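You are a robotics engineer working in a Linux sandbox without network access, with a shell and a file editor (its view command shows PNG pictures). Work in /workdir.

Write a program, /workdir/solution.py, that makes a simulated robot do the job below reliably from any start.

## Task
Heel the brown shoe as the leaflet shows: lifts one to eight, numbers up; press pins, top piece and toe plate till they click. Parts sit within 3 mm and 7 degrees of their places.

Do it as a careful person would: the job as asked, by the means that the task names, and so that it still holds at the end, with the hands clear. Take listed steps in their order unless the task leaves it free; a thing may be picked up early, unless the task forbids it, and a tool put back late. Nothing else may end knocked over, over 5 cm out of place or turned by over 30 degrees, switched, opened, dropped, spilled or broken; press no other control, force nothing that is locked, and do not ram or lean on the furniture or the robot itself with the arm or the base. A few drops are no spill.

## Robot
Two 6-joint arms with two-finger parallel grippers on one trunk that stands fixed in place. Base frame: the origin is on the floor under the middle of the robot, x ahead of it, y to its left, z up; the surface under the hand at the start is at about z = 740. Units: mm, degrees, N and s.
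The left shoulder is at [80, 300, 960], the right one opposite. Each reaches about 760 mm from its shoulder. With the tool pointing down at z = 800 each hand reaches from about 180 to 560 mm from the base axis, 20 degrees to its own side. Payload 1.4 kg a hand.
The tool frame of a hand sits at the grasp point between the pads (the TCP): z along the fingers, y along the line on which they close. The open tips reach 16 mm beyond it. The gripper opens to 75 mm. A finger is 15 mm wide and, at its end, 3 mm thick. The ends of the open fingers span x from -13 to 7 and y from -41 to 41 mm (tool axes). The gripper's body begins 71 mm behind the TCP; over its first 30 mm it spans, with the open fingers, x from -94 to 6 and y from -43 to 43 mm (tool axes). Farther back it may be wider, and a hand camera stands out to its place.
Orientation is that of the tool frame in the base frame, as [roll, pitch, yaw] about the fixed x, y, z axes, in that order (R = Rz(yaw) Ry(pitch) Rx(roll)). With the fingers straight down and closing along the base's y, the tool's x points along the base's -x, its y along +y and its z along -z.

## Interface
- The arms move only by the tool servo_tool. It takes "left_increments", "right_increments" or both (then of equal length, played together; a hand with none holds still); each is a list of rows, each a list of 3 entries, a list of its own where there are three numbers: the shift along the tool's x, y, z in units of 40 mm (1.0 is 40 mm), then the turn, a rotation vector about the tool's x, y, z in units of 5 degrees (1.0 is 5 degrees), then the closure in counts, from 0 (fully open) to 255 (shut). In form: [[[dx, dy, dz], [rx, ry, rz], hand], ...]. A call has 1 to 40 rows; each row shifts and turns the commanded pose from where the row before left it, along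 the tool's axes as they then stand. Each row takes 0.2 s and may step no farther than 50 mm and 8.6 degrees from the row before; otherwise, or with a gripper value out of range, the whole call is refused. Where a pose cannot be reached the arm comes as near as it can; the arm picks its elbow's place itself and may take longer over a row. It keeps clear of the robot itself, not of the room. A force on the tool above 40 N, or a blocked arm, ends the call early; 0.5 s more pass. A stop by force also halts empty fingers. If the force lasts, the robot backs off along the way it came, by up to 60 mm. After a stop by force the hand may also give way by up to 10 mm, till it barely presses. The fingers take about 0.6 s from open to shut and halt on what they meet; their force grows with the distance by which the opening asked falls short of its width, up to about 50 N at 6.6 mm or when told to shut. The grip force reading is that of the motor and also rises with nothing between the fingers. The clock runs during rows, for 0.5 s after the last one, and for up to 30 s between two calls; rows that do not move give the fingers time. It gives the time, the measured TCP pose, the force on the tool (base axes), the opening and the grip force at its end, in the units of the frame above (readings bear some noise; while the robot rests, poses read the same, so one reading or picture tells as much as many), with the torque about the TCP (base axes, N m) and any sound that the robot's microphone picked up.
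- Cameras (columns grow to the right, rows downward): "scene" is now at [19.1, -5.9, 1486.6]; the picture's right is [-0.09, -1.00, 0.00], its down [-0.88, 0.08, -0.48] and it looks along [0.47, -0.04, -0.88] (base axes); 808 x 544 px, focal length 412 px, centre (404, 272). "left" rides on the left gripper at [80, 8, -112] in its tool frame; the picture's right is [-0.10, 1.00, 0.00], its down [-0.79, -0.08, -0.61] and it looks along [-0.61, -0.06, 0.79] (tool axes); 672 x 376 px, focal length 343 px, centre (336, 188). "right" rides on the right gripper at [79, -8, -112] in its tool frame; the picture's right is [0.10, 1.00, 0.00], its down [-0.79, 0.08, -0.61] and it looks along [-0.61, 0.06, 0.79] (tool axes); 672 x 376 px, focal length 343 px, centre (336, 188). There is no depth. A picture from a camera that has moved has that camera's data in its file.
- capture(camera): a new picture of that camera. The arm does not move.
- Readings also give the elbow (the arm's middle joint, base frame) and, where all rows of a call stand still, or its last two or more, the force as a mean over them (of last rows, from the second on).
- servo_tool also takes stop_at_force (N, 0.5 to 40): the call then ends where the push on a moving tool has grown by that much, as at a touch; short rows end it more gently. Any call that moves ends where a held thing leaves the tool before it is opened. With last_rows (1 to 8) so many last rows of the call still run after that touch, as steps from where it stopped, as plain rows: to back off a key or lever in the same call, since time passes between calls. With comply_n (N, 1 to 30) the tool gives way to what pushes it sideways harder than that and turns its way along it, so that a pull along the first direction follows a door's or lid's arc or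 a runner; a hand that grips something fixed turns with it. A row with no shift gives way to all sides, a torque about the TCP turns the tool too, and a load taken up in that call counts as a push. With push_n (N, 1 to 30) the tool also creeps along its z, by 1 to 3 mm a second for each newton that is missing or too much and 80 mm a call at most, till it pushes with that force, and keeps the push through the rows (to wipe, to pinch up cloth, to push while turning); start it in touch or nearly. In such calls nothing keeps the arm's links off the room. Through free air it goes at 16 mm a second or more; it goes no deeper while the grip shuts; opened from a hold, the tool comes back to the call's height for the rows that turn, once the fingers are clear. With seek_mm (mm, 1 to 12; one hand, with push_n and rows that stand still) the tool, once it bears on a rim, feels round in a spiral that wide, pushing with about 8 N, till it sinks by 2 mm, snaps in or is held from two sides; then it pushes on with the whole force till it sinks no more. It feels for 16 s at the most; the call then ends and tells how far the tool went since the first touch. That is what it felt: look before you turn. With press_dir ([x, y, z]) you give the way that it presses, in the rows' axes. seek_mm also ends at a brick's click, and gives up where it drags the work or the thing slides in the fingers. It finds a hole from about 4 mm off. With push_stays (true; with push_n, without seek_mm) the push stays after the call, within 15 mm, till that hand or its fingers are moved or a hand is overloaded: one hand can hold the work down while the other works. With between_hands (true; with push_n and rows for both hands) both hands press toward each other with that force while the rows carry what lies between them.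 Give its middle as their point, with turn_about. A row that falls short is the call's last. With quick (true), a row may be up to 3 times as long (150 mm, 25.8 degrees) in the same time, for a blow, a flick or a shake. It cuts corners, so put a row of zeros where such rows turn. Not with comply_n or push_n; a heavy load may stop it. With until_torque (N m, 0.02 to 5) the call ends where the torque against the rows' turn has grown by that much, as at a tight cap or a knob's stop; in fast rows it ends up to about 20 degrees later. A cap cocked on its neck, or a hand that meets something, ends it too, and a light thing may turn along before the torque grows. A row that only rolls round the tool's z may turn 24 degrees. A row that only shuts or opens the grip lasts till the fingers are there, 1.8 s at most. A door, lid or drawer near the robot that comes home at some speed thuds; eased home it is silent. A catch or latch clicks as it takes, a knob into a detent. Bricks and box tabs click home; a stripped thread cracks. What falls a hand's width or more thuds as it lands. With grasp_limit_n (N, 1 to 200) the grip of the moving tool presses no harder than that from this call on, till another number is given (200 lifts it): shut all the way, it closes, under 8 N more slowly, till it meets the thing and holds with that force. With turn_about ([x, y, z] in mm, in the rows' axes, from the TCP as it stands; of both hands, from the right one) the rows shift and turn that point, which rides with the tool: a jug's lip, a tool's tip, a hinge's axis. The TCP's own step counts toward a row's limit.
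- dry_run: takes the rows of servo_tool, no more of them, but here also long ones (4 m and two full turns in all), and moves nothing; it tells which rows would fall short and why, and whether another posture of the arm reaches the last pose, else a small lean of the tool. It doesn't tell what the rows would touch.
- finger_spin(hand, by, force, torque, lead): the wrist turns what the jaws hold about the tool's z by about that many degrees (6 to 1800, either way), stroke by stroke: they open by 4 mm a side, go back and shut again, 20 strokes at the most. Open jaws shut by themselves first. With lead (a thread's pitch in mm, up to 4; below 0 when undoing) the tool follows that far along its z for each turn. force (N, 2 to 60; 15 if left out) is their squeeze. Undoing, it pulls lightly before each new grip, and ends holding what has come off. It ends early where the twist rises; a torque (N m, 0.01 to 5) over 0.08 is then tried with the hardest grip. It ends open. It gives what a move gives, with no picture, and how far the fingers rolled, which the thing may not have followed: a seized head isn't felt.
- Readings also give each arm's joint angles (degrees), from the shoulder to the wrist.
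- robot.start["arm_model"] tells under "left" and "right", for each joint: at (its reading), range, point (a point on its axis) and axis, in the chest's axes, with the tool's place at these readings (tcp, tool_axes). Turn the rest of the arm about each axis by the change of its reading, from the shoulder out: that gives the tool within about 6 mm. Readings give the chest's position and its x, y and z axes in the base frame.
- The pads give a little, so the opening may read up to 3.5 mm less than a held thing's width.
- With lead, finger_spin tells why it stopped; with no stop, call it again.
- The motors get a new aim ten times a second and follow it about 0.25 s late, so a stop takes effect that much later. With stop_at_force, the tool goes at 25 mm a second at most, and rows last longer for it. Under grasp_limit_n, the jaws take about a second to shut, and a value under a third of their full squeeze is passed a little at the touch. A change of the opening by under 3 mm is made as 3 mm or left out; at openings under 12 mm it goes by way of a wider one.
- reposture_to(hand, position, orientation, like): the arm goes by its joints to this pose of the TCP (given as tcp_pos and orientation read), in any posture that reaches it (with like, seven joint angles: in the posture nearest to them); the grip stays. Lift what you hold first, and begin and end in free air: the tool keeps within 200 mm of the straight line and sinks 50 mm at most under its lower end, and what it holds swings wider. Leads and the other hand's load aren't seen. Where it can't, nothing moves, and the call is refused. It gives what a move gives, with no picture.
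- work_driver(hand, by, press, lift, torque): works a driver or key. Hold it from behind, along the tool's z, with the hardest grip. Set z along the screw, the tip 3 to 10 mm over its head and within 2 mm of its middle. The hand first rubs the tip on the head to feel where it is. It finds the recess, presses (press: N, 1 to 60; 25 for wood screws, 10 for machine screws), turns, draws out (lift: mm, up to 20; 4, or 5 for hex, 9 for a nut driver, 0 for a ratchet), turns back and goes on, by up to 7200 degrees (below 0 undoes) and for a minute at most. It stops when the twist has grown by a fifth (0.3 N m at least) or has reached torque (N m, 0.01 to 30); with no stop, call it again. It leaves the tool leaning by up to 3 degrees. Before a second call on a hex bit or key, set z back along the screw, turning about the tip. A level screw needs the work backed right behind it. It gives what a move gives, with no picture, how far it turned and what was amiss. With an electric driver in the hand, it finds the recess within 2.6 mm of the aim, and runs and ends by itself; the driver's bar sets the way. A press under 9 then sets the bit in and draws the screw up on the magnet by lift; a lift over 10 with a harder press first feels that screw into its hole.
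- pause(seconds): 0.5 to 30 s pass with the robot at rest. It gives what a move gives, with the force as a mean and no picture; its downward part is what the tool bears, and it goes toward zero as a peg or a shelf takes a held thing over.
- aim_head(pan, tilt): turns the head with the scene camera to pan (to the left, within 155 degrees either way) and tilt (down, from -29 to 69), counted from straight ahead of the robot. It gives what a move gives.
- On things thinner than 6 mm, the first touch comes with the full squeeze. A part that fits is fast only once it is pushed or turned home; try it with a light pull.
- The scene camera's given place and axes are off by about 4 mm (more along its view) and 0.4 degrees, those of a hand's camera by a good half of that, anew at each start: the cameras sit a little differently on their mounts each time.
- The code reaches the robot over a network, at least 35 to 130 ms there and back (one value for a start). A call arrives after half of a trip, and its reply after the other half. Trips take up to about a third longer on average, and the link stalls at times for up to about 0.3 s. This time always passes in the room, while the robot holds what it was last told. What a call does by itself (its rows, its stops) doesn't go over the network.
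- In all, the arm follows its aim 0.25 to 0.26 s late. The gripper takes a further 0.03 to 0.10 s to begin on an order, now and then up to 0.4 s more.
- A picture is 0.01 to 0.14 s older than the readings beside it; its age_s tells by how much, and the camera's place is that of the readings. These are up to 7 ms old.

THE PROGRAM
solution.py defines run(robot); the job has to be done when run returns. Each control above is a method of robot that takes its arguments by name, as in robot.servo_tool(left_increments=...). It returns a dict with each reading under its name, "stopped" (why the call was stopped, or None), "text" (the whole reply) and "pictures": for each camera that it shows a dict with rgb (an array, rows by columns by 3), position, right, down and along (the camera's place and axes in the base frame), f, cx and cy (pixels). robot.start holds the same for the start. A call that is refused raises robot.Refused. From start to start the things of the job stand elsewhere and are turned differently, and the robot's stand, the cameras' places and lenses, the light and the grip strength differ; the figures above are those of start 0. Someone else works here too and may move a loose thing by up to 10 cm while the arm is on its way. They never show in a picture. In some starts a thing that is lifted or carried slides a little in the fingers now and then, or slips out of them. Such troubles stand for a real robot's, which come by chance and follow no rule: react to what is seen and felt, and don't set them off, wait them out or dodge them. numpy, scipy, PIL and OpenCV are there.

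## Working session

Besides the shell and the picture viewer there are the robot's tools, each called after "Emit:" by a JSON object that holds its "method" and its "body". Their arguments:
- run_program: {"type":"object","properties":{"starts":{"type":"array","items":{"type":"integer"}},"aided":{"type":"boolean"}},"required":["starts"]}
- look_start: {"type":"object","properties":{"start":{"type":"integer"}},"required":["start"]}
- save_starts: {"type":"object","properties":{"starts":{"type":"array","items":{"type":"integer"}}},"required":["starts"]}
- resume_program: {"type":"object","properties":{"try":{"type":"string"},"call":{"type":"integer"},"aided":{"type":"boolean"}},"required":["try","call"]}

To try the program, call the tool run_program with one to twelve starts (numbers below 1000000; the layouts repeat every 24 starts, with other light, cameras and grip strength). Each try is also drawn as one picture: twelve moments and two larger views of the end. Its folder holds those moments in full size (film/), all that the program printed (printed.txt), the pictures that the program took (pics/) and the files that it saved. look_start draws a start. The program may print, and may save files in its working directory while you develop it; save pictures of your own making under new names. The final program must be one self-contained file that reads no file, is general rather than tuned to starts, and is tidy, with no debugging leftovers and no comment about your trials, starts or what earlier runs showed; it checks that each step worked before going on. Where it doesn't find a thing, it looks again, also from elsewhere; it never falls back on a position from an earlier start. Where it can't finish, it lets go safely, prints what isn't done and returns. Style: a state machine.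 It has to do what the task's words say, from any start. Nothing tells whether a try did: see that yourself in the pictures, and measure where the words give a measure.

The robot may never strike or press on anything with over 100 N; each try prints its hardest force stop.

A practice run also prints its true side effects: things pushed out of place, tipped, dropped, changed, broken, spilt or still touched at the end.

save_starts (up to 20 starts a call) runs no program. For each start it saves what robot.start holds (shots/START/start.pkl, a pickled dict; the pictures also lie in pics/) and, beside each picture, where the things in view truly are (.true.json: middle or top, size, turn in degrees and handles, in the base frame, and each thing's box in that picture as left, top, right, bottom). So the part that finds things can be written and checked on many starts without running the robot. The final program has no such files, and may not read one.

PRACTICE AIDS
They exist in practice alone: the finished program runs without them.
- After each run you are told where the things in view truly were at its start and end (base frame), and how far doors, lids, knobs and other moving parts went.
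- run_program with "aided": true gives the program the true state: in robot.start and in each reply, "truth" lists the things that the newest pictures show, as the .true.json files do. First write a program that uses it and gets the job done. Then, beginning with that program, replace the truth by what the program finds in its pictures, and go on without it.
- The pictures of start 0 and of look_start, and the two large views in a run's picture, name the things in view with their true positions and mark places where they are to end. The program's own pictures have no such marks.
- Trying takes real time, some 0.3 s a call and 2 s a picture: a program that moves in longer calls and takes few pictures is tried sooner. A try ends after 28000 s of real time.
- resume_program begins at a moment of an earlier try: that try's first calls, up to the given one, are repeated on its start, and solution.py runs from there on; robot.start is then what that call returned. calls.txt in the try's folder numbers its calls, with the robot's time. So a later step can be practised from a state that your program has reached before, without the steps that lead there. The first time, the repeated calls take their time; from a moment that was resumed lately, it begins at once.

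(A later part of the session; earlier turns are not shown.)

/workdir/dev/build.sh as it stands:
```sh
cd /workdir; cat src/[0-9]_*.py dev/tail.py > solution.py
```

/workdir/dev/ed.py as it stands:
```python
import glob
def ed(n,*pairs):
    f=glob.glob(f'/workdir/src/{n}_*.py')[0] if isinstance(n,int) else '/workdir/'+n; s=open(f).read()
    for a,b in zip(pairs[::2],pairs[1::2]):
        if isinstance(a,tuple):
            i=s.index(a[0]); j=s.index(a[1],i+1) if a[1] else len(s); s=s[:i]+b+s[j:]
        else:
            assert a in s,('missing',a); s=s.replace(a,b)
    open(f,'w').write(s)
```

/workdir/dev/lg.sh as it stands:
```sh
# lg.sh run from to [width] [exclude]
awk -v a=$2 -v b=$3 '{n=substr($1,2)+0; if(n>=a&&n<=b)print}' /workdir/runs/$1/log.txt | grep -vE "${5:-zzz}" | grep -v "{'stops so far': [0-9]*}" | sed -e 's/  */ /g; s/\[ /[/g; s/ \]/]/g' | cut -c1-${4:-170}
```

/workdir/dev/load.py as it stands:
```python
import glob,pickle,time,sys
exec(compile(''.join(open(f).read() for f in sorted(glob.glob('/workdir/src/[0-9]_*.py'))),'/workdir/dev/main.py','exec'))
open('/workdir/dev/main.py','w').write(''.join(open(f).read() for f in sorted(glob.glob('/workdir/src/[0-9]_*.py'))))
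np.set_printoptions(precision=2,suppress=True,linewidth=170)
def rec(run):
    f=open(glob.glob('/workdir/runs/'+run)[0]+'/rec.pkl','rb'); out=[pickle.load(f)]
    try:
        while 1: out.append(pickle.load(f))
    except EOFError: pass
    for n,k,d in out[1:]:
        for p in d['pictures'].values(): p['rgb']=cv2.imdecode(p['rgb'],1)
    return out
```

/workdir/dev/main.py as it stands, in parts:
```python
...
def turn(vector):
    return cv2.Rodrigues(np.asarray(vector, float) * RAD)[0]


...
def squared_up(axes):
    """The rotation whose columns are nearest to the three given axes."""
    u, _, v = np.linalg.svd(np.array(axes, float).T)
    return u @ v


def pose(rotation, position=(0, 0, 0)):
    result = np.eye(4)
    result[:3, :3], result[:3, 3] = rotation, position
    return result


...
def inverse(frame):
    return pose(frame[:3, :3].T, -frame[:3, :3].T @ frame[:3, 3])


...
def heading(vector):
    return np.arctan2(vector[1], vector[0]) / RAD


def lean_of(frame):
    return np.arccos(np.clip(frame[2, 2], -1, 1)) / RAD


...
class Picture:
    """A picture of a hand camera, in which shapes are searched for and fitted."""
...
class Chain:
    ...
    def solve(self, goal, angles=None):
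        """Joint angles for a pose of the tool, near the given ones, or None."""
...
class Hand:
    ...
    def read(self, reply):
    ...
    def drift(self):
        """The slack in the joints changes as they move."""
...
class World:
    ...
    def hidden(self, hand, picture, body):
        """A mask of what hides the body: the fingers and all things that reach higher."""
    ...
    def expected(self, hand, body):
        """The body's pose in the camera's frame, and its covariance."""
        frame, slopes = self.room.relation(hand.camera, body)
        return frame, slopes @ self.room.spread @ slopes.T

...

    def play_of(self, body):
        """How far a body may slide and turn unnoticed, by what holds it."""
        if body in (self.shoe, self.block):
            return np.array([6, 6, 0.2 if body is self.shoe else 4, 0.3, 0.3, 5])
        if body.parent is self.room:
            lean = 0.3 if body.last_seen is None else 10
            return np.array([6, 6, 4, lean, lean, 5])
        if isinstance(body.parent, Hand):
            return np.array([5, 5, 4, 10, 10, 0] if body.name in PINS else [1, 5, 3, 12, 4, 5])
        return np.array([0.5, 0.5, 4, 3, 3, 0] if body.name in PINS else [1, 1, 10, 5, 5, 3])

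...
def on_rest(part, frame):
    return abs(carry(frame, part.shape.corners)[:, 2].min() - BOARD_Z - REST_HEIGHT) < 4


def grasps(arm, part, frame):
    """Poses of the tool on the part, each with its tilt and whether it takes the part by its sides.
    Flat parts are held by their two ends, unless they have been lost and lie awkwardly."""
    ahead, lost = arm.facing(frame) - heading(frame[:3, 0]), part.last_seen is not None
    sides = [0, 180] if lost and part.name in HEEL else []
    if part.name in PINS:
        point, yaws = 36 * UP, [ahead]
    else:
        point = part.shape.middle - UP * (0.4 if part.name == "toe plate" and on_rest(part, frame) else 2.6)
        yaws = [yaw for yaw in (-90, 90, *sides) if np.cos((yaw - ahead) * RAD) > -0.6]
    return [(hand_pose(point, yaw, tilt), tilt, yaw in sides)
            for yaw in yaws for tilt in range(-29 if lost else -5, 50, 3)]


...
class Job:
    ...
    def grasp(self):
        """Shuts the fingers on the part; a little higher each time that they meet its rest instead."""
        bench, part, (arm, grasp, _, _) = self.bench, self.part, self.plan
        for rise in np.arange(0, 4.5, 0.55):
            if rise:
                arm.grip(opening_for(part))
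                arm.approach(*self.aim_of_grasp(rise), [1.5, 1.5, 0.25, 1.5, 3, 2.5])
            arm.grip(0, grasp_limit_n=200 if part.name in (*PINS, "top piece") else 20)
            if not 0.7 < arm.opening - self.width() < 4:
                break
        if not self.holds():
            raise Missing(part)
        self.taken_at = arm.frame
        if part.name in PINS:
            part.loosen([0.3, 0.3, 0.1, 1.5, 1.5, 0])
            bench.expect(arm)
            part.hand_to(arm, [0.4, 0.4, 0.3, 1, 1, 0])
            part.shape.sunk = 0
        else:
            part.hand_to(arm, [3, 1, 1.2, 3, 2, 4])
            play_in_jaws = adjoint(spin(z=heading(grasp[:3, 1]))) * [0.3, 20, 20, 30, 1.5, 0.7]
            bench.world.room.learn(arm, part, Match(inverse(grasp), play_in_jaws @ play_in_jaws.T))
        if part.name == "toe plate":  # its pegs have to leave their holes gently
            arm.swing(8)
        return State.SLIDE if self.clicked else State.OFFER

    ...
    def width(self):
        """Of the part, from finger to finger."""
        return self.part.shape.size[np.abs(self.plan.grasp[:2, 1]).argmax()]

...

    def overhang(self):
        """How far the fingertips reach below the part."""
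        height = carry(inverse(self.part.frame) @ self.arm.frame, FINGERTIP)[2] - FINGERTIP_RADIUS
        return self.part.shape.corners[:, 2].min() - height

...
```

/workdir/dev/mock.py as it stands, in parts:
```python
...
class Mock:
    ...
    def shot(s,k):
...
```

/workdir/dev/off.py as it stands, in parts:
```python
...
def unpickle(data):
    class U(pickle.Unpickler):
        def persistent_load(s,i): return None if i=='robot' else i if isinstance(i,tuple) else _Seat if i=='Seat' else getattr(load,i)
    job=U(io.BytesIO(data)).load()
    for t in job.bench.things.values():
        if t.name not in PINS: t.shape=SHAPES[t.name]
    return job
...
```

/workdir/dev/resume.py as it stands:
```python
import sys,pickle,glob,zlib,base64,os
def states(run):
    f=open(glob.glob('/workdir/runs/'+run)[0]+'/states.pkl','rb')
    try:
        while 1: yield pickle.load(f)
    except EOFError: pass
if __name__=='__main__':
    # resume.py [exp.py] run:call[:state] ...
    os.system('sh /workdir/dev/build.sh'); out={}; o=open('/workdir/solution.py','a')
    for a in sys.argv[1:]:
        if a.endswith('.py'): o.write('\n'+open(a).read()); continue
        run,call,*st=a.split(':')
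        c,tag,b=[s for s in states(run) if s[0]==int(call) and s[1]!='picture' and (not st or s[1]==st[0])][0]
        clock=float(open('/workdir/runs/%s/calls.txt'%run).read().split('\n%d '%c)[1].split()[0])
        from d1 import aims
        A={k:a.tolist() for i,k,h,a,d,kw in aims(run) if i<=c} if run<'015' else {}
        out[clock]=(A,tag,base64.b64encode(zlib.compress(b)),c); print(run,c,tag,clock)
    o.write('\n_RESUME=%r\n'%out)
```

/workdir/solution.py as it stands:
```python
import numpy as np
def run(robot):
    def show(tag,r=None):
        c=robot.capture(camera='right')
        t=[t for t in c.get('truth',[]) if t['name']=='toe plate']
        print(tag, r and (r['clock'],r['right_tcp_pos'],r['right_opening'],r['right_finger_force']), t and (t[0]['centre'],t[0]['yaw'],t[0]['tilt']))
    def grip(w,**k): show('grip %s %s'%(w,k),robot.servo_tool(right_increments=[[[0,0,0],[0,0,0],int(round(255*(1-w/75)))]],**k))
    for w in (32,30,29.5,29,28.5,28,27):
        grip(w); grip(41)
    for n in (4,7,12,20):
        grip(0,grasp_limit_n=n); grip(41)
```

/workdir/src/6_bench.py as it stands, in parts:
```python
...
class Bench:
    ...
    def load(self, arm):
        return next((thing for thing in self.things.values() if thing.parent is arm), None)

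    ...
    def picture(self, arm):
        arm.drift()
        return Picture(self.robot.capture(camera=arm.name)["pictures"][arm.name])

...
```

Emit:
{"method": "resume_program", "body": {"try": "036_start155", "call": 370, "aided": true}}

```text
start 155: the program ran to its end; ended at 618 s after 44 calls; force stops 0; side effects: none; picture: runs/038_start155/film.png
truly, at the start (base frame, mm): number one heel lift middle [540.0, 455.0, 760.0], turned -90.0 degrees; number two heel lift middle [425.0, -131.0, 760.0], turned -90.0 degrees; number three heel lift middle [425.0, 347.0, 760.0], turned -90.0 degrees; number four heel lift middle [540.0, -239.0, 760.0], turned -90.0 degrees; number five heel lift middle [540.0, 345.0, 760.0], turned -90.0 degrees; number six heel lift middle [425.0, 448.0, 760.0], turned -90.0 degrees; number seven heel lift middle [425.0, -243.0, 760.0], turned -90.0 degrees; number eight heel lift middle [540.0, -139.0, 760.0], turned -90.0 degrees; rubber top piece middle [345.0, 180.0, 762.0], turned -90.0 degrees; brown lasted shoe middle [500.0, 75.0, 828.0], turned -90.0 degrees; heel building board middle [455.0, 105.0, 752.0], turned -90.0 degrees; green box left lid wing middle [482.0, 358.0, 621.0], turned to 0.0 degrees (shut 90.0, open 0.0); green box lid middle [600.0, 355.0, 621.0], turned to 0.0 degrees (shut 90.0, open 0.0); blue sock middle [706.0, -319.0, 743.0], its own corners (two of the hem, then the upper outer ends) [[647.0, -461.0, 745.0], [777.0, -329.0, 744.0], [722.0, -155.0, 745.0], [664.0, -177.0, 748.0]], the middle of its top edge [693.0, -339.0, 743.0], 100% lying open; right-foot sandal sole middle [555.0, 310.0, 524.0], turned 90.0 degrees; left-foot cork footbed middle [555.0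, -232.0, 514.0], turned 90.0 degrees
truly, at the end (base frame, mm): number one heel lift middle [500.0, 177.0, 874.0], turned -91.0 degrees; number two heel lift middle [500.0, 176.0, 879.0], turned -91.0 degrees; number three heel lift middle [500.0, 175.0, 883.0], turned -90.0 degrees; number four heel lift middle [500.0, 173.0, 887.0], turned -90.0 degrees; number five heel lift middle [500.0, 172.0, 892.0], turned -89.0 degrees; number six heel lift middle [499.0, 171.0, 896.0], turned -89.0 degrees; number seven heel lift middle [500.0, 169.0, 901.0], turned -90.0 degrees; rubber top piece middle [500.0, 168.0, 913.0], turned -90.0 degrees; toe plate middle [344.0, -46.0, 757.0], turned -90.0 degrees; heel building board middle [455.0, 105.0, 752.0], turned -90.0 degrees; brown lasted shoe middle [500.0, 75.0, 828.0], turned -90.0 degrees; left-foot sandal sole middle [555.0, -100.0, 524.0], turned 90.0 degrees; sandal jig middle [565.0, 105.0, 519.0], turned 90.0 degrees; left-foot cork footbed middle [555.0, -232.0, 514.0], turned 90.0 degrees; sandal making board middle [600.0, 105.0, 504.0], turned 90.0 degrees; green box left lid wing middle [482.0, 358.0, 621.0], turned to 0.0 degrees (shut 90.0, open 0.0)
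truly, parts that move: green box left lid wing turns from 90 (shut) to 0 (open) degrees: 0 at the start, 0 to 0 on the way, 0 at the end; green box lid turns from 90 (shut) to 0 (open) degrees: 0 at the start, 0 to 0 on the way, 0 at the end
grip 32 {} (575.9, [341.7, -50.9, 769.2], 32.1, 0.1) ([344.0, -47.0, 757.0], -90.0, 0)
grip 41 {} (576.9, [341.1, -52.3, 769.0], 41.0, 0.0) ([344.0, -47.0, 757.0], -90.0, 0)
grip 30 {} (578.2, [340.8, -49.7, 768.9], 29.2, 0.2) ([344.0, -46.0, 762.0], -89.0, 18)
grip 41 {} (579.3, [341.1, -50.2, 768.8], 41.3, 0.3) ([344.0, -47.0, 757.0], -90.0, 0)
grip 29.5 {} (580.5, [341.5, -50.9, 768.8], 30.5, 7.3) ([344.0, -46.0, 758.0], -90.0, 1)
grip 41 {} (581.3, [341.8, -51.1, 768.8], 40.5, 0.0) ([344.0, -46.0, 757.0], -90.0, 0)
grip 29 {} (582.7, [341.9, -51.2, 768.6], 30.5, 11.7) ([344.0, -46.0, 758.0], -90.0, 1)
grip 41 {} (583.9, [341.6, -50.7, 768.7], 40.5, 0.1) ([344.0, -47.0, 757.0], -90.0, 0)
grip 28.5 {} (585.1, [341.2, -51.1, 768.5], 30.5, 11.0) ([344.0, -46.0, 758.0], -90.0, 1)
grip 41 {} (586.1, [341.3, -51.6, 768.5], 40.5, 0.1) ([344.0, -47.0, 757.0], -90.0, 0)
grip 28 {} (587.5, [341.7, -50.6, 768.4], 30.0, 15.0) ([344.0, -46.0, 758.0], -90.0, 2)
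grip 41 {} (588.5, [341.8, -50.9, 768.5], 41.0, 0.1) ([344.0, -47.0, 757.0], -90.0, 0)
grip 27 {} (590.9, [341.8, -50.4, 768.4], 30.2, 17.2) ([344.0, -46.0, 758.0], -90.0, 0)
grip 41 {} (591.9, [341.9, -51.4, 768.5], 41.3, 0.1) ([344.0, -46.0, 757.0], -90.0, 0)
grip 0 {'grasp_limit_n': 4} (597.5, [341.6, -50.8, 768.4], 30.2, 7.9) ([344.0, -46.0, 758.0], -90.0, 2)
grip 41 {} (598.5, [341.6, -50.7, 768.5], 41.3, 0.0) ([344.0, -46.0, 757.0], -90.0, 0)
grip 0 {'grasp_limit_n': 7} (604.2, [341.5, -50.9, 768.3], 30.2, 10.4) ([344.0, -46.0, 757.0], -90.0, 0)
grip 41 {} (605.2, [341.7, -51.2, 768.4], 41.3, 0.1) ([344.0, -46.0, 757.0], -90.0, 0)
grip 0 {'grasp_limit_n': 12} (610.8, [341.6, -50.9, 768.3], 30.2, 11.1) ([344.0, -46.0, 758.0], -90.0, 1)
grip 41 {} (611.8, [341.8, -51.2, 768.3], 41.3, 0.1) ([344.0, -46.0, 757.0], -90.0, 0)
grip 0 {'grasp_limit_n': 20} (617.4, [341.4, -50.7, 768.2], 30.2, 16.3) ([344.0, -46.0, 757.0], -90.0, 0)
grip 41 {} (618.2, [341.7, -51.0, 768.2], 41.3, 0.1) ([344.0, -46.0, 757.0], -90.0, 0)
```

```bash
cd /workdir; cat > /tmp/e.py <<'EOF'
import sys; sys.path.insert(0,'dev')
from ed import ed
ed(4,'''    def play_of(self, body):''','''    def tipping(self, hand, picture, body):
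        """By how many degrees a body between the fingers has tipped since it was last seen."""
        frame, spread = self.expected(hand, body)
        spread += np.diag([2, 1, 2, 1, 9, 2]) ** 2
        match = picture.fit(body.shape, frame, spread, self.hidden(hand, picture, body))
        return lean_of(inverse(frame) @ match.frame) if match else 0

    def play_of(self, body):''')
ed(7,'''        """Shuts the fingers on the part; a little higher each time that they meet its rest instead."""''',
'''        """Shuts the fingers on the part; a little higher each time that they meet its rest instead,
        or lever the toe plate up on its pegs."""''',
'''            if not 0.7 < arm.opening - self.width() < 4:
                break''','''            if not (0.7 < arm.opening - self.width() < 4 or self.levered_up()):
                break''',
'''    def overhang(self):''','''    def levered_up(self):
        bench, part, arm = self.bench, self.part, self.arm
        return on_pegs(part, part.frame) and bench.world.tipping(arm, bench.picture(arm), part) > 6

    def overhang(self):''')
ed(6,'''def grasps(arm, part, frame):''','''def on_pegs(part, frame):
    return part.name == "toe plate" and on_rest(part, frame)


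def grasps(arm, part, frame):''') if 'def grasps' in open('src/6_bench.py').read() else ed(7,'''def grasps(arm, part, frame):''','''def on_pegs(part, frame):
    return part.name == "toe plate" and on_rest(part, frame)


def grasps(arm, part, frame):''','''(0.4 if part.name == "toe plate" and on_rest(part, frame) else 2.6)''','''(0.4 if on_pegs(part, frame) else 2.6)''')
EOF
python /tmp/e.py; grep -n "on_pegs" src/*.py; sh dev/build.sh; cd dev; ls ../runs/038_start155/pics | head -4; cat > m4.py <<'EOF'
from off import *
import json
b=[b for c,t,b in states('036_start155') if c==371 and t=='grasp'][0]
for f in sorted(glob.glob('../runs/037_start155/pics/*right.png'))[:3]+sorted(glob.glob('../runs/038_start155/pics/*right.png')):
    job=unpickle(b); arm=job.arm; shot=json.load(open(f[:-3]+'json')); shot['rgb']=cv2.imread(f)[...,::-1]
    lens=pose(squared_up([shot["right"], shot["down"], shot["along"]]), shot["position"])
    arm.angles=arm.chain.solve(lens@inverse(arm.camera.local),arm.angles); arm.shape.opening=29; arm.drift()
    print('%.1f'%job.bench.world.tipping(arm,Picture(shot),job.part),end=' ')
EOF
python m4.py
```

```text
src/7_job.py:36:def on_pegs(part, frame):
src/7_job.py:48:        point = part.shape.middle - UP * (0.4 if on_pegs(part, frame) else 2.6)
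src/7_job.py:399:        return on_pegs(part, part.frame) and bench.world.tipping(arm, bench.picture(arm), part) > 6
419_right.json
419_right.png
421_right.json
421_right.png
17.1 17.1 17.5 1.6 1.4 9.7 1.7 0.8 1.2 2.1 1.5 0.8 1.5 0.6 1.5 0.1 1.3 0.6 1.5 1.7 1.6 1.3 0.4 1.8 1.5 
```

```bash
cd /workdir; sed -i 's/bench.picture(arm), part) > 6$/bench.picture(arm), part) > 5/' src/7_job.py; cd dev; python resume.py 036_start155:371:grasp
```

```text
036_start155 371 grasp 575.0
```

Emit:
{"method": "resume_program", "body": {"try": "036_start155", "call": 371}}

```text
start 155: the program ran to its end; ended at 675 s after 68 calls; force stops 0; side effects: none; picture: runs/039_start155/film.png
truly, at the start (base frame, mm): number one heel lift middle [540.0, 455.0, 760.0], turned -90.0 degrees; number two heel lift middle [425.0, -131.0, 760.0], turned -90.0 degrees; number three heel lift middle [425.0, 347.0, 760.0], turned -90.0 degrees; number four heel lift middle [540.0, -239.0, 760.0], turned -90.0 degrees; number five heel lift middle [540.0, 345.0, 760.0], turned -90.0 degrees; number six heel lift middle [425.0, 448.0, 760.0], turned -90.0 degrees; number seven heel lift middle [425.0, -243.0, 760.0], turned -90.0 degrees; number eight heel lift middle [540.0, -139.0, 760.0], turned -90.0 degrees; rubber top piece middle [345.0, 180.0, 762.0], turned -90.0 degrees; brown lasted shoe middle [500.0, 75.0, 828.0], turned -90.0 degrees; heel building board middle [455.0, 105.0, 752.0], turned -90.0 degrees; green box left lid wing middle [482.0, 358.0, 621.0], turned to 0.0 degrees (shut 90.0, open 0.0); green box lid middle [600.0, 355.0, 621.0], turned to 0.0 degrees (shut 90.0, open 0.0); blue sock middle [706.0, -319.0, 743.0], its own corners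 (two of the hem, then the upper outer ends) [[647.0, -461.0, 745.0], [777.0, -329.0, 744.0], [722.0, -155.0, 745.0], [664.0, -177.0, 748.0]], the middle of its top edge [693.0, -339.0, 743.0], 100% lying open; right-foot sandal sole middle [555.0, 310.0, 524.0], turned 90.0 degrees; left-foot cork footbed middle [555.0, -232.0, 514.0], turned 90.0 degrees
truly, at the end (base frame, mm): number one heel lift middle [500.0, 177.0, 874.0], turned -91.0 degrees; number two heel lift middle [500.0, 176.0, 879.0], turned -91.0 degrees; number three heel lift middle [500.0, 175.0, 883.0], turned -90.0 degrees; number four heel lift middle [500.0, 173.0, 887.0], turned -90.0 degrees; number five heel lift middle [500.0, 172.0, 892.0], turned -89.0 degrees; number six heel lift middle [499.0, 171.0, 896.0], turned -89.0 degrees; number seven heel lift middle [500.0, 169.0, 901.0], turned -90.0 degrees; number eight heel lift middle [500.0, 169.0, 905.0], turned -90.0 degrees; rubber top piece middle [500.0, 168.0, 913.0], turned -90.0 degrees; toe plate middle [503.0, -51.0, 908.0], turned -90.0 degrees; brown lasted shoe middle [500.0, 75.0, 828.0], turned -90.0 degrees; heel building board middle [455.0, 105.0, 752.0], turned -90.0 degrees; green box left lid wing middle [482.0, 358.0, 621.0], turned to 0.0 degrees (shut 90.0, open 0.0)
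truly, parts that move: green box left lid wing turns from 90 (shut) to 0 (open) degrees: 0 at the start, 0 to 0 on the way, 0 at the end; green box lid turns from 90 (shut) to 0 (open) degrees: 0 at the start, 0 to 0 on the way, 0 at the end
```

```bash
cd /workdir; sh dev/lg.sh 039_start155 0 500 150 "settle" | head -70; sh dev/lg.sh 036_start146 380 440 170 "settle|look" | head -40
```

```text
[372 580] grip 30.0 [-5.43 1.02 -2.13]
[377 590] grip 27.8 [-6.7 -0.62 0.65]
[380 593] swing 8.0 [7.72 156.74 -138.74 -0.92 -0.82 1.09] [2. 3.2 -3.1]
[380 593] opening 27.8
[380 593] == OFFER toe plate 
[382 598] look r toe plate:0.84/1.00[-0. 1.3 0.4 -0.2 0.9 -0.7] shoe:0.98/0.45[-1.1 0.1 0.2 -0. 0. 0.] toe plate:0.84/1.00[0. 1.3 0.4 -0.2 0.9 -0.7]
[386 605] look r toe plate:0.81/1.00[0. 0.1 0. -0. 0.2 -0.1] toe plate:0.82/1.00[-0. 0.2 0.1 -0. 0.2 -0.] shoe:0.96/0.46[-0.5 -0.3 0.1 0.1 -0. -0.1] t
[388 608] look r toe plate:0.83/1.00[-0. 0.1 0. -0. 0.1 0.] toe plate:0.84/1.00[-0. 0.1 0.1 -0. -0. 0.] shoe:0.99/0.47[-0.3 -0.4 0. 0. -0. -0.1] toe p
[390 610] look r toe plate:0.83/1.00[-0. 0. 0. 0. 0.1 0.1] toe plate:0.83/1.00[-0. 0.2 0.1 0.1 0.1 0.1] shoe:0.97/0.46[-0.3 0.3 0.1 0.1 -0. 0.] toe pl
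[390 610] lined up [0.42 -0.46 0. -0.76 0.61 0.04] 8.6
[392 613] swing -14.1 [0.85 -0.57 5.69 -0.56 0.79 0.06] [-10.3 -5.7 0.6]
[393 613] look r toe plate:0.83/1.00[-0. 0.1 0.2 0.2 -0.1 -0.1] toe plate:0.84/1.00[-0.1 0.6 0.5 0.4 -0.1 -0.] shoe:0.98/0.43[0.1 -0.1 -0.9 0.1 0.1 0.
[393 613] RES MISS toe plate r 25 try 0 swung [0.9 -0.6 0.2 0.1] seen [1.3 -0.7 0.6 0.] tops [-0.7 0.3 -0.7 0.5]
[395 615] swing 10.0 [2.76 -1.91 21.1 -2.08 -0.28 0.12] [1.3 0.2 -1.]
[395 615] inhand [-0.01 2.06 -0.56 -0.03 0.66 -0.66]
[395 615] == OFFER toe plate 
[397 618] look r toe plate:0.85/1.00[-0. -0.1 -0. 0.2 -0. 0.1] shoe:0.97/0.49[0.7 -0.1 -0. -0. 0. 0.] toe plate:0.85/1.00[-0. -0.1 -0. 0.2 -0. 0.1]
[401 626] look r toe plate:0.83/1.00[0. 0.1 0. 0.1 -0. -0.1] toe plate:0.82/1.00[0. 0.3 0.1 0.1 -0. -0.] shoe:0.97/0.45[-0.2 -0.7 0.4 0. -0.1 -0.1] to
[401 626] lined up [0.44 -0.64 0. -0.18 0.32 -0.06] 7.0
[404 629] swing -12.5 [0.34 -2.32 5.35 -0.2 0.4 -0.07] [-5.6 -2.7 4.]
[405 629] look r toe plate:0.84/1.00[-0. 0.1 0.1 0.1 0. -0.] shoe:0.98/0.43[-0.6 0.1 -1.2 0.1 0.1 0.1] toe plate:0.84/1.00[-0. 0.1 0.1 0.1 0. 0.]
[405 629] RES MISS toe plate r 25 try 1 swung [0.3 -2.3 -0.2 -0.1] seen [1.6 -2.5 0.4 -0.1] tops [0. 0. 0. 0.]
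[407 632] swing 10.0 [2.65 -3.13 22.15 -1.72 -0.61 -0.02] [7. 3.2 1.3]
[407 632] inhand [-0.03 2.14 -0.52 0.2 0.66 -0.63]
[407 632] == OFFER toe plate 
[409 635] look r toe plate:0.82/1.00[0. -0. -0. 0.2 0.1 0.1] toe plate:0.82/1.00[0. -0.1 -0. 0.2 0. 0.1] shoe:0.96/0.53[0.9 -0.8 0.8 -0.1 -0.1 -0.] to
[413 642] look r toe plate:0.80/1.00[0. 0.1 0. 0. 0.1 0.1] toe plate:0.79/1.00[0. 0.2 0.2 0.1 0.1 0.1] shoe:0.97/0.44[0.6 1.1 -0.4 0. 0.1 0.1] toe pla
[415 645] look r toe plate:0.82/1.00[-0. 0.1 0. 0. -0.2 0.] toe plate:0.83/1.00[-0.1 0.5 0.4 0.2 -0.3 0.2] shoe:0.97/0.46[-0. -0.2 0.3 -0. 0. 0.] toe 
[415 645] lined up [-0.18 -0.13 0. -0.37 -0.29 0.11] 6.5
[417 647] swing -12.0 [-0.31 1.36 2.26 0.05 0.01 0.13] [-1.7 -0.2 4.2]
[418 647] look r toe plate:0.83/1.00[-0. -0. 0. -0.2 -0.1 -0.1] toe plate:0.85/1.00[-0. -0.1 0. -0.2 -0.2 -0.1] shoe:0.98/0.41[-0.2 0.3 -0.7 0.1 0. 0.
[418 647] inhand [-0.03 2.18 -0.45 0.25 0.6 -0.48]
[418 647] RES ON toe plate r 25 try 2 swung [-0.3 1.4 -3.2 0.1] seen [0.4 1.2 -2.9 -0.] tops [-0. -0. -0. 0.]
[419 648] == CHECK toe plate 
[421 650] look r shoe:0.97/0.53[1.7 1.6 1.4 -0. -0.1 0.2] toe plate:0.89/1.00[0. 1.3 2.8 -0.1 0. 0.1]
[421 650] sits toe plate [0.2 0.87 2.39 -0.02 0. 0.15]
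[421 650] == PRESS toe plate 
[424 657] look r shoe:1.00/0.55[-0.9 -1.6 -0.1 0. -0. -0.1] ~L8:1.00/0.19 top piece:0.98/1.00 toe plate:0.86/1.00[-0.4 0.5 0.7 -0. 0.2 0.1]
[426 660] look r shoe:0.99/0.56[0.9 0.3 -0.3 0. 0. 0.] ~L8:1.00/0.19 top piece:0.98/1.00 toe plate:0.88/0.84[-0.2 0.3 0.1 -0. 0. 0.1]
[426 660] lined up [-0.8 0.19 0.37 1. 1.01 -0.63] 8.7
[428 662] swing -9.7 [2.05 -1.6 3.76] [0.5 0. 3.]
[429 663] bear 4 [2.86 -0.78 3.05] [-1. -0.9 2.9]
[430 664] bear 8 [2.03 -0.76 2.32] [0.9 1.2 7.7]
[431 665] bear 12 [0.82 -0.74 1.19] [-8.1 -4.5 8.6]
[432 666] bear 16 [0.08 -0.54 0.47] [3.8 2.8 17.1]
[433 667] !! servo_tool {'heard': 'snap'}
[433 667] bear 20 [-0.14 1.22 -1.49] [-1.3 -0.6 18.1]
[434 668] bear 24 [-0.15 2.66 -3.35] [-4.5 -2.3 20.6]
[435 669] bear 8 [2.64 0.07 0.48] [-7.5 -4.8 7.1]
[436 670] bear 0 [2.87 -1.17 2.43] [-5.6 -4.4 -0.1]
[436 670] == CHECK toe plate 
[438 673] look r shoe:0.99/0.56[0.9 1. 0.4 0. 0. 0.2] toe plate:0.90/0.63[0.1 1.6 1.7 -0.6 -0.3 0.2]
[438 673] sits toe plate [0.33 1.16 1.35 -0.56 -0.3 0.22]
[438 673] tops [0. 0. -0. 0.]
[438 673] == LEAVE toe plate 
[439 675] real time 206
[382 628] lined up [-0.82 0.84 0.44 -0.24 0.09 -0.13] -0.5
[383 634] grip 30.1 [-4.84 -0.61 -1.05]
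[387 645] grip 30.1 [-4.94 -0.27 0.34]
[391 653] grip 27.9 [-7.29 -0.87 1.03]
[392 654] swing 8.0 [6.8 155.59 -140.33 -1.33 -0.21 0.93] [1.6 0.8 -3.2]
[392 654] opening 27.9
[392 654] == OFFER toe plate 
[400 669] lined up [-0.19 -0.24 0. -0.78 0.2 0.01] 6.9
[403 673] swing -12.4 [0.24 -0.9 4.68 -0.7 0.17 0.] [-0.6 0. 4.1]
[404 673] RES MISS toe plate r 28 try 0 swung [0.2 -0.9 -0.8 0.] seen [1.5 -1.2 -0.4 -0.2] tops [0. -0. 0. 0.]
[407 677] swing 10.0 [1. -2.43 17.37 -1.72 -0.52 -0.3] [11.7 6. 1.7]
[407 677] inhand [-0.12 0.42 -0.61 -0.39 -0.86 -0.54]
[407 677] == OFFER toe plate 
[419 697] lined up [-0.21 0.18 -0. -0.34 0.21 -0.13] 6.7
[421 700] swing -12.2 [0.38 -0.99 4.72 -0.33 0.29 -0.09] [-2.4 -0.8 3.1]
[422 700] RES MISS toe plate r 28 try 1 swung [0.4 -1. -0.8 -0.1] seen [1.6 -1.7 -0.3 -0.2] tops [-0. -0. 0. 0.]
[424 703] swing 10.0 [2.29 -3.43 16.43 -1.58 -0.53 -0.22] [3.7 1.3 -0.7]
[424 703] inhand [-0.12 0.46 -0.62 -0.12 -0.83 -0.39]
[424 703] == OFFER toe plate 
[428 709] lined up [0.25 -0.4 0. 0.82 0.3 -0.07] 9.1
[430 711] swing -14.6 [0.45 0.73 2.29 1.27 0.49 -0.07] [1.6 1.1 3.]
[431 711] inhand [-0.15 0.35 -0.73 -0.38 -0.93 -0.34]
[431 711] RES ON toe plate r 26 try 2 swung [0.5 0.7 -3.2 -0.1] seen [0.4 0.9 -3.1 0.1] tops [0. 0. -0. -0.]
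[432 712] == CHECK toe plate 
[434 714] sits toe plate [0.76 0.84 2.48 -0.05 -0.23 0.39]
[434 714] == PRESS toe plate 
[439 723] lined up [-0.32 0.25 0.15 0.98 1.12 -0.82] 8.0
```

```bash
cd /workdir; cat > dev/m5.py <<'EOF'
import re,glob,sys,numpy as np
for what in ('toe plate','top piece','lift','pin'):
    D={}
    for r in sys.argv[1:]:
        for f in sorted(glob.glob('runs/%s_*/log.txt'%r)):
            for m in re.finditer(r'RES (\w+) %s ?\d? ([lr]) (\d+) try (\d+) swung \[(.*?)\] seen \[(.*?)\]'%what,open(f).read()):
                D.setdefault(m[1],[]).append([float(x) for x in m[5].split()[:2]+m[6].split()[:2]]+[int(m[4])])
    for k,v in D.items():
        v=np.array(v); print(what,k,len(v),'mean',v.mean(0).round(2),'sd',v.std(0).round(2), v[:,:2].tolist() if len(v)<12 else '')
EOF
python dev/m5.py 033 035 036 039; grep -h "RES" runs/036_start150/log.txt | grep top | cut -c1-150
```

```text
toe plate ON 35 mean [0.07 0.78 0.47 0.6  0.23] sd [0.39 0.34 0.26 0.33 0.64] 
toe plate MISS 8 mean [ 0.56 -1.27  1.41 -1.74  0.5 ] sd [0.47 0.49 0.36 0.56 0.5 ] [[-0.2, -1.3], [0.5, -1.7], [1.1, -1.1], [1.3, -1.3], [0.2, -0.9], [0.4, -1.0], [0.9, -0.6], [0.3, -2.3]]
top piece ON 43 mean [-0.34 -0.37  0.12 -0.97  0.28] sd [0.73 0.62 0.66 0.82 0.54] 
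top piece NOCLICK 8 mean [-0.35 -0.69  0.08 -2.26  0.12] sd [0.6  0.82 2.05 0.65 0.33] [[-0.4, -0.2], [0.5, -0.2], [-0.2, -0.2], [-1.3, 0.1], [-0.6, -0.4], [-0.6, -0.8], [-0.8, -1.2], [0.6, -2.6]]
top piece MISS 3 mean [-0.37 -1.27 -0.37 -1.9   0.33] sd [0.4  0.62 0.65 0.94 0.47] [[-0.6, -0.4], [-0.7, -1.8], [0.2, -1.6]]
lift MISS 40 mean [-0.56 -2.   -0.41 -3.4   1.78] sd [1.09 1.16 1.09 1.33 2.12] 
lift ON 280 mean [-0.01 -0.21  0.47 -0.81  0.14] sd [0.54 0.58 0.65 0.73 0.79] 
pin ON 85 mean [0.39 0.4  0.52 0.59 2.72] sd [1.15 0.92 1.46 1.26 6.33] 
pin MISS 10 mean [2.06 1.8  2.86 2.71 4.5 ] sd [0.65 1.06 0.75 0.94 2.87] [[1.4, 2.4], [2.8, 2.4], [1.7, 0.5], [1.3, 3.3], [3.0, 1.7], [2.6, 3.2], [1.5, 0.3], [2.9, 0.3], [1.8, 1.7], [1.6, 2.2]]
pin NOCLICK 14 mean [ 2.25  1.96  5.51  5.07 16.5 ] sd [0.83 0.72 1.45 1.08 4.03] 
[35 54] RES ON pin 1 l 22 try 0 swung [ 0.6  0.5 -3.1  1.2] seen [ 0.7  0.8 -2.8  1.2] tops 
[64 93] RES ON pin 2 l 21 try 0 swung [-0.5  1.4 -3.7  0.7] seen [ 1.   0.7 -3.3  0.6] tops 
[94 137] RES ON lift 1 l 22 try 0 swung [ 0.1 -0.5 -6.7  0.1] seen [ 0.3 -1.3 -6.6 -1. ] tops [ 0.1 -0.2 -0.2 -0.7]
[136 207] RES ON lift 2 l 15 try 0 swung [-0.5 -0.3 -7.   0.2] seen [ 0.5 -0.3 -6.8 -0.8] tops [ 0.5  0.2  0.4 -0.2]
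[158 239] RES ON lift 3 l 21 try 0 swung [-0.5 -0.5 -7.3 -0. ] seen [ 0.7  0.3 -7.2 -1.5] tops [0.5 1.3 0.4 0.7]
[197 308] RES ON lift 4 l 15 try 0 swung [-0.1 -0.1 -7.  -0.1] seen [ 0.5  0.1 -6.9 -1.3] tops [0.5 0.5 0.3 0.1]
[217 336] RES ON lift 5 l 19 try 0 swung [ 0.7 -0.7 -7.5 -0.1] seen [ 0.7 -0.2 -7.5 -0.9] tops [0.2 0.4 0.2 0.2]
[238 368] RES ON lift 6 l 19 try 0 swung [-0.4  0.2 -8.9 -0.3] seen [ 0.2 -0.2 -8.8 -0.3] tops [ 0.2 -0.2  0.2 -0.3]
[279 437] RES ON lift 7 l 15 try 0 swung [-1.  -1.  -6.6 -0.6] seen [-0.4 -1.2 -6.4 -0.1] tops [0.1 0.2 0.2 0.3]
[319 507] RES ON lift 8 l 16 try 0 swung [ 0.1 -1.4 -4.9  0. ] seen [-0.5 -1.5 -4.7 -0.2] tops [-0.2 -0.  -0.2 -0.1]
[354 562] RES MISS top piece l 20 try 0 swung [-0.7 -1.8 -0.6  0.1] seen [-1.2 -2.8 -0.4  0.3] tops [-0.6 -0.7 -0.6 -0.5]
[365 576] RES MISS top piece l 21 try 1 swung [ 0.2 -1.6 -0.3  0.2] seen [-0.3 -2.3 -0.1  0.4] tops [-0.4 -0.6 -0.4 -0.5]
[377 593] RES ON top piece l 20 try 2 swung [ 0.9  0.8 -1.7  0.1] seen [-0.  -0.2 -1.5  0.1] tops [-0.5 -0.5 -0.5 -0.5]
[412 641] RES ON toe plate r 23 try 0 swung [ 0.2  1.3 -3.7  0.3] seen [ 0.9  0.8 -3.4  0.1] tops [ 0.  0. -0.  0.]
```

```bash
cd /workdir; cat > /tmp/e.py <<'EOF'
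import sys; sys.path.insert(0,'dev')
from ed import ed
ed(7,'''    bite: float = -4.0  # so much lower it has to get under a light touch
''','''    bite: float = -4.0  # so much lower it has to get under a light touch
    lead: float = 0.65  # so far beyond its place it is aimed
''','''PEG_LENGTH, 1.8)}''','''PEG_LENGTH, 1.8, -0.35)}''',
'''    AIM_BEYOND = 0.7  # added ahead for all that goes on the heel
''','',
'''        ahead += 0 if part.name == "toe plate" else self.AIM_BEYOND
        offset = turn(UP * heading(grasp[:3, 2])) @ (ahead, aside, 0)''','''        offset = turn(UP * heading(grasp[:3, 2])) @ (seat.lead + ahead, aside, 0)''')
EOF
python /tmp/e.py; grep -n "AIM_BEYOND" src/*.py dev/tail.py; sh dev/build.sh; cd dev; timeout 300 python mock.py 1 | tail -3; cd ..; cat src/[0-9]_*.py > solution.py; cp -r src bak/src_040; python -m pyflakes solution.py 2>&1 | head; python -c "import ast,sys; s=open('solution.py').read(); ast.parse(s); print(len(s.splitlines()), max(map(len,s.splitlines())))"; grep -nE "open\(|pickle|imwrite|print\(|truth|start [0-9]" solution.py
```

```text
mock 1 done 12 calls 238 pics 112 sim 448 real 42
python3.13: No module named pyflakes
1720 119
1403:            print(f"Stopped: {self.setback}. Not done: {', '.join(part.name for part in self.to_do)}.")
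```

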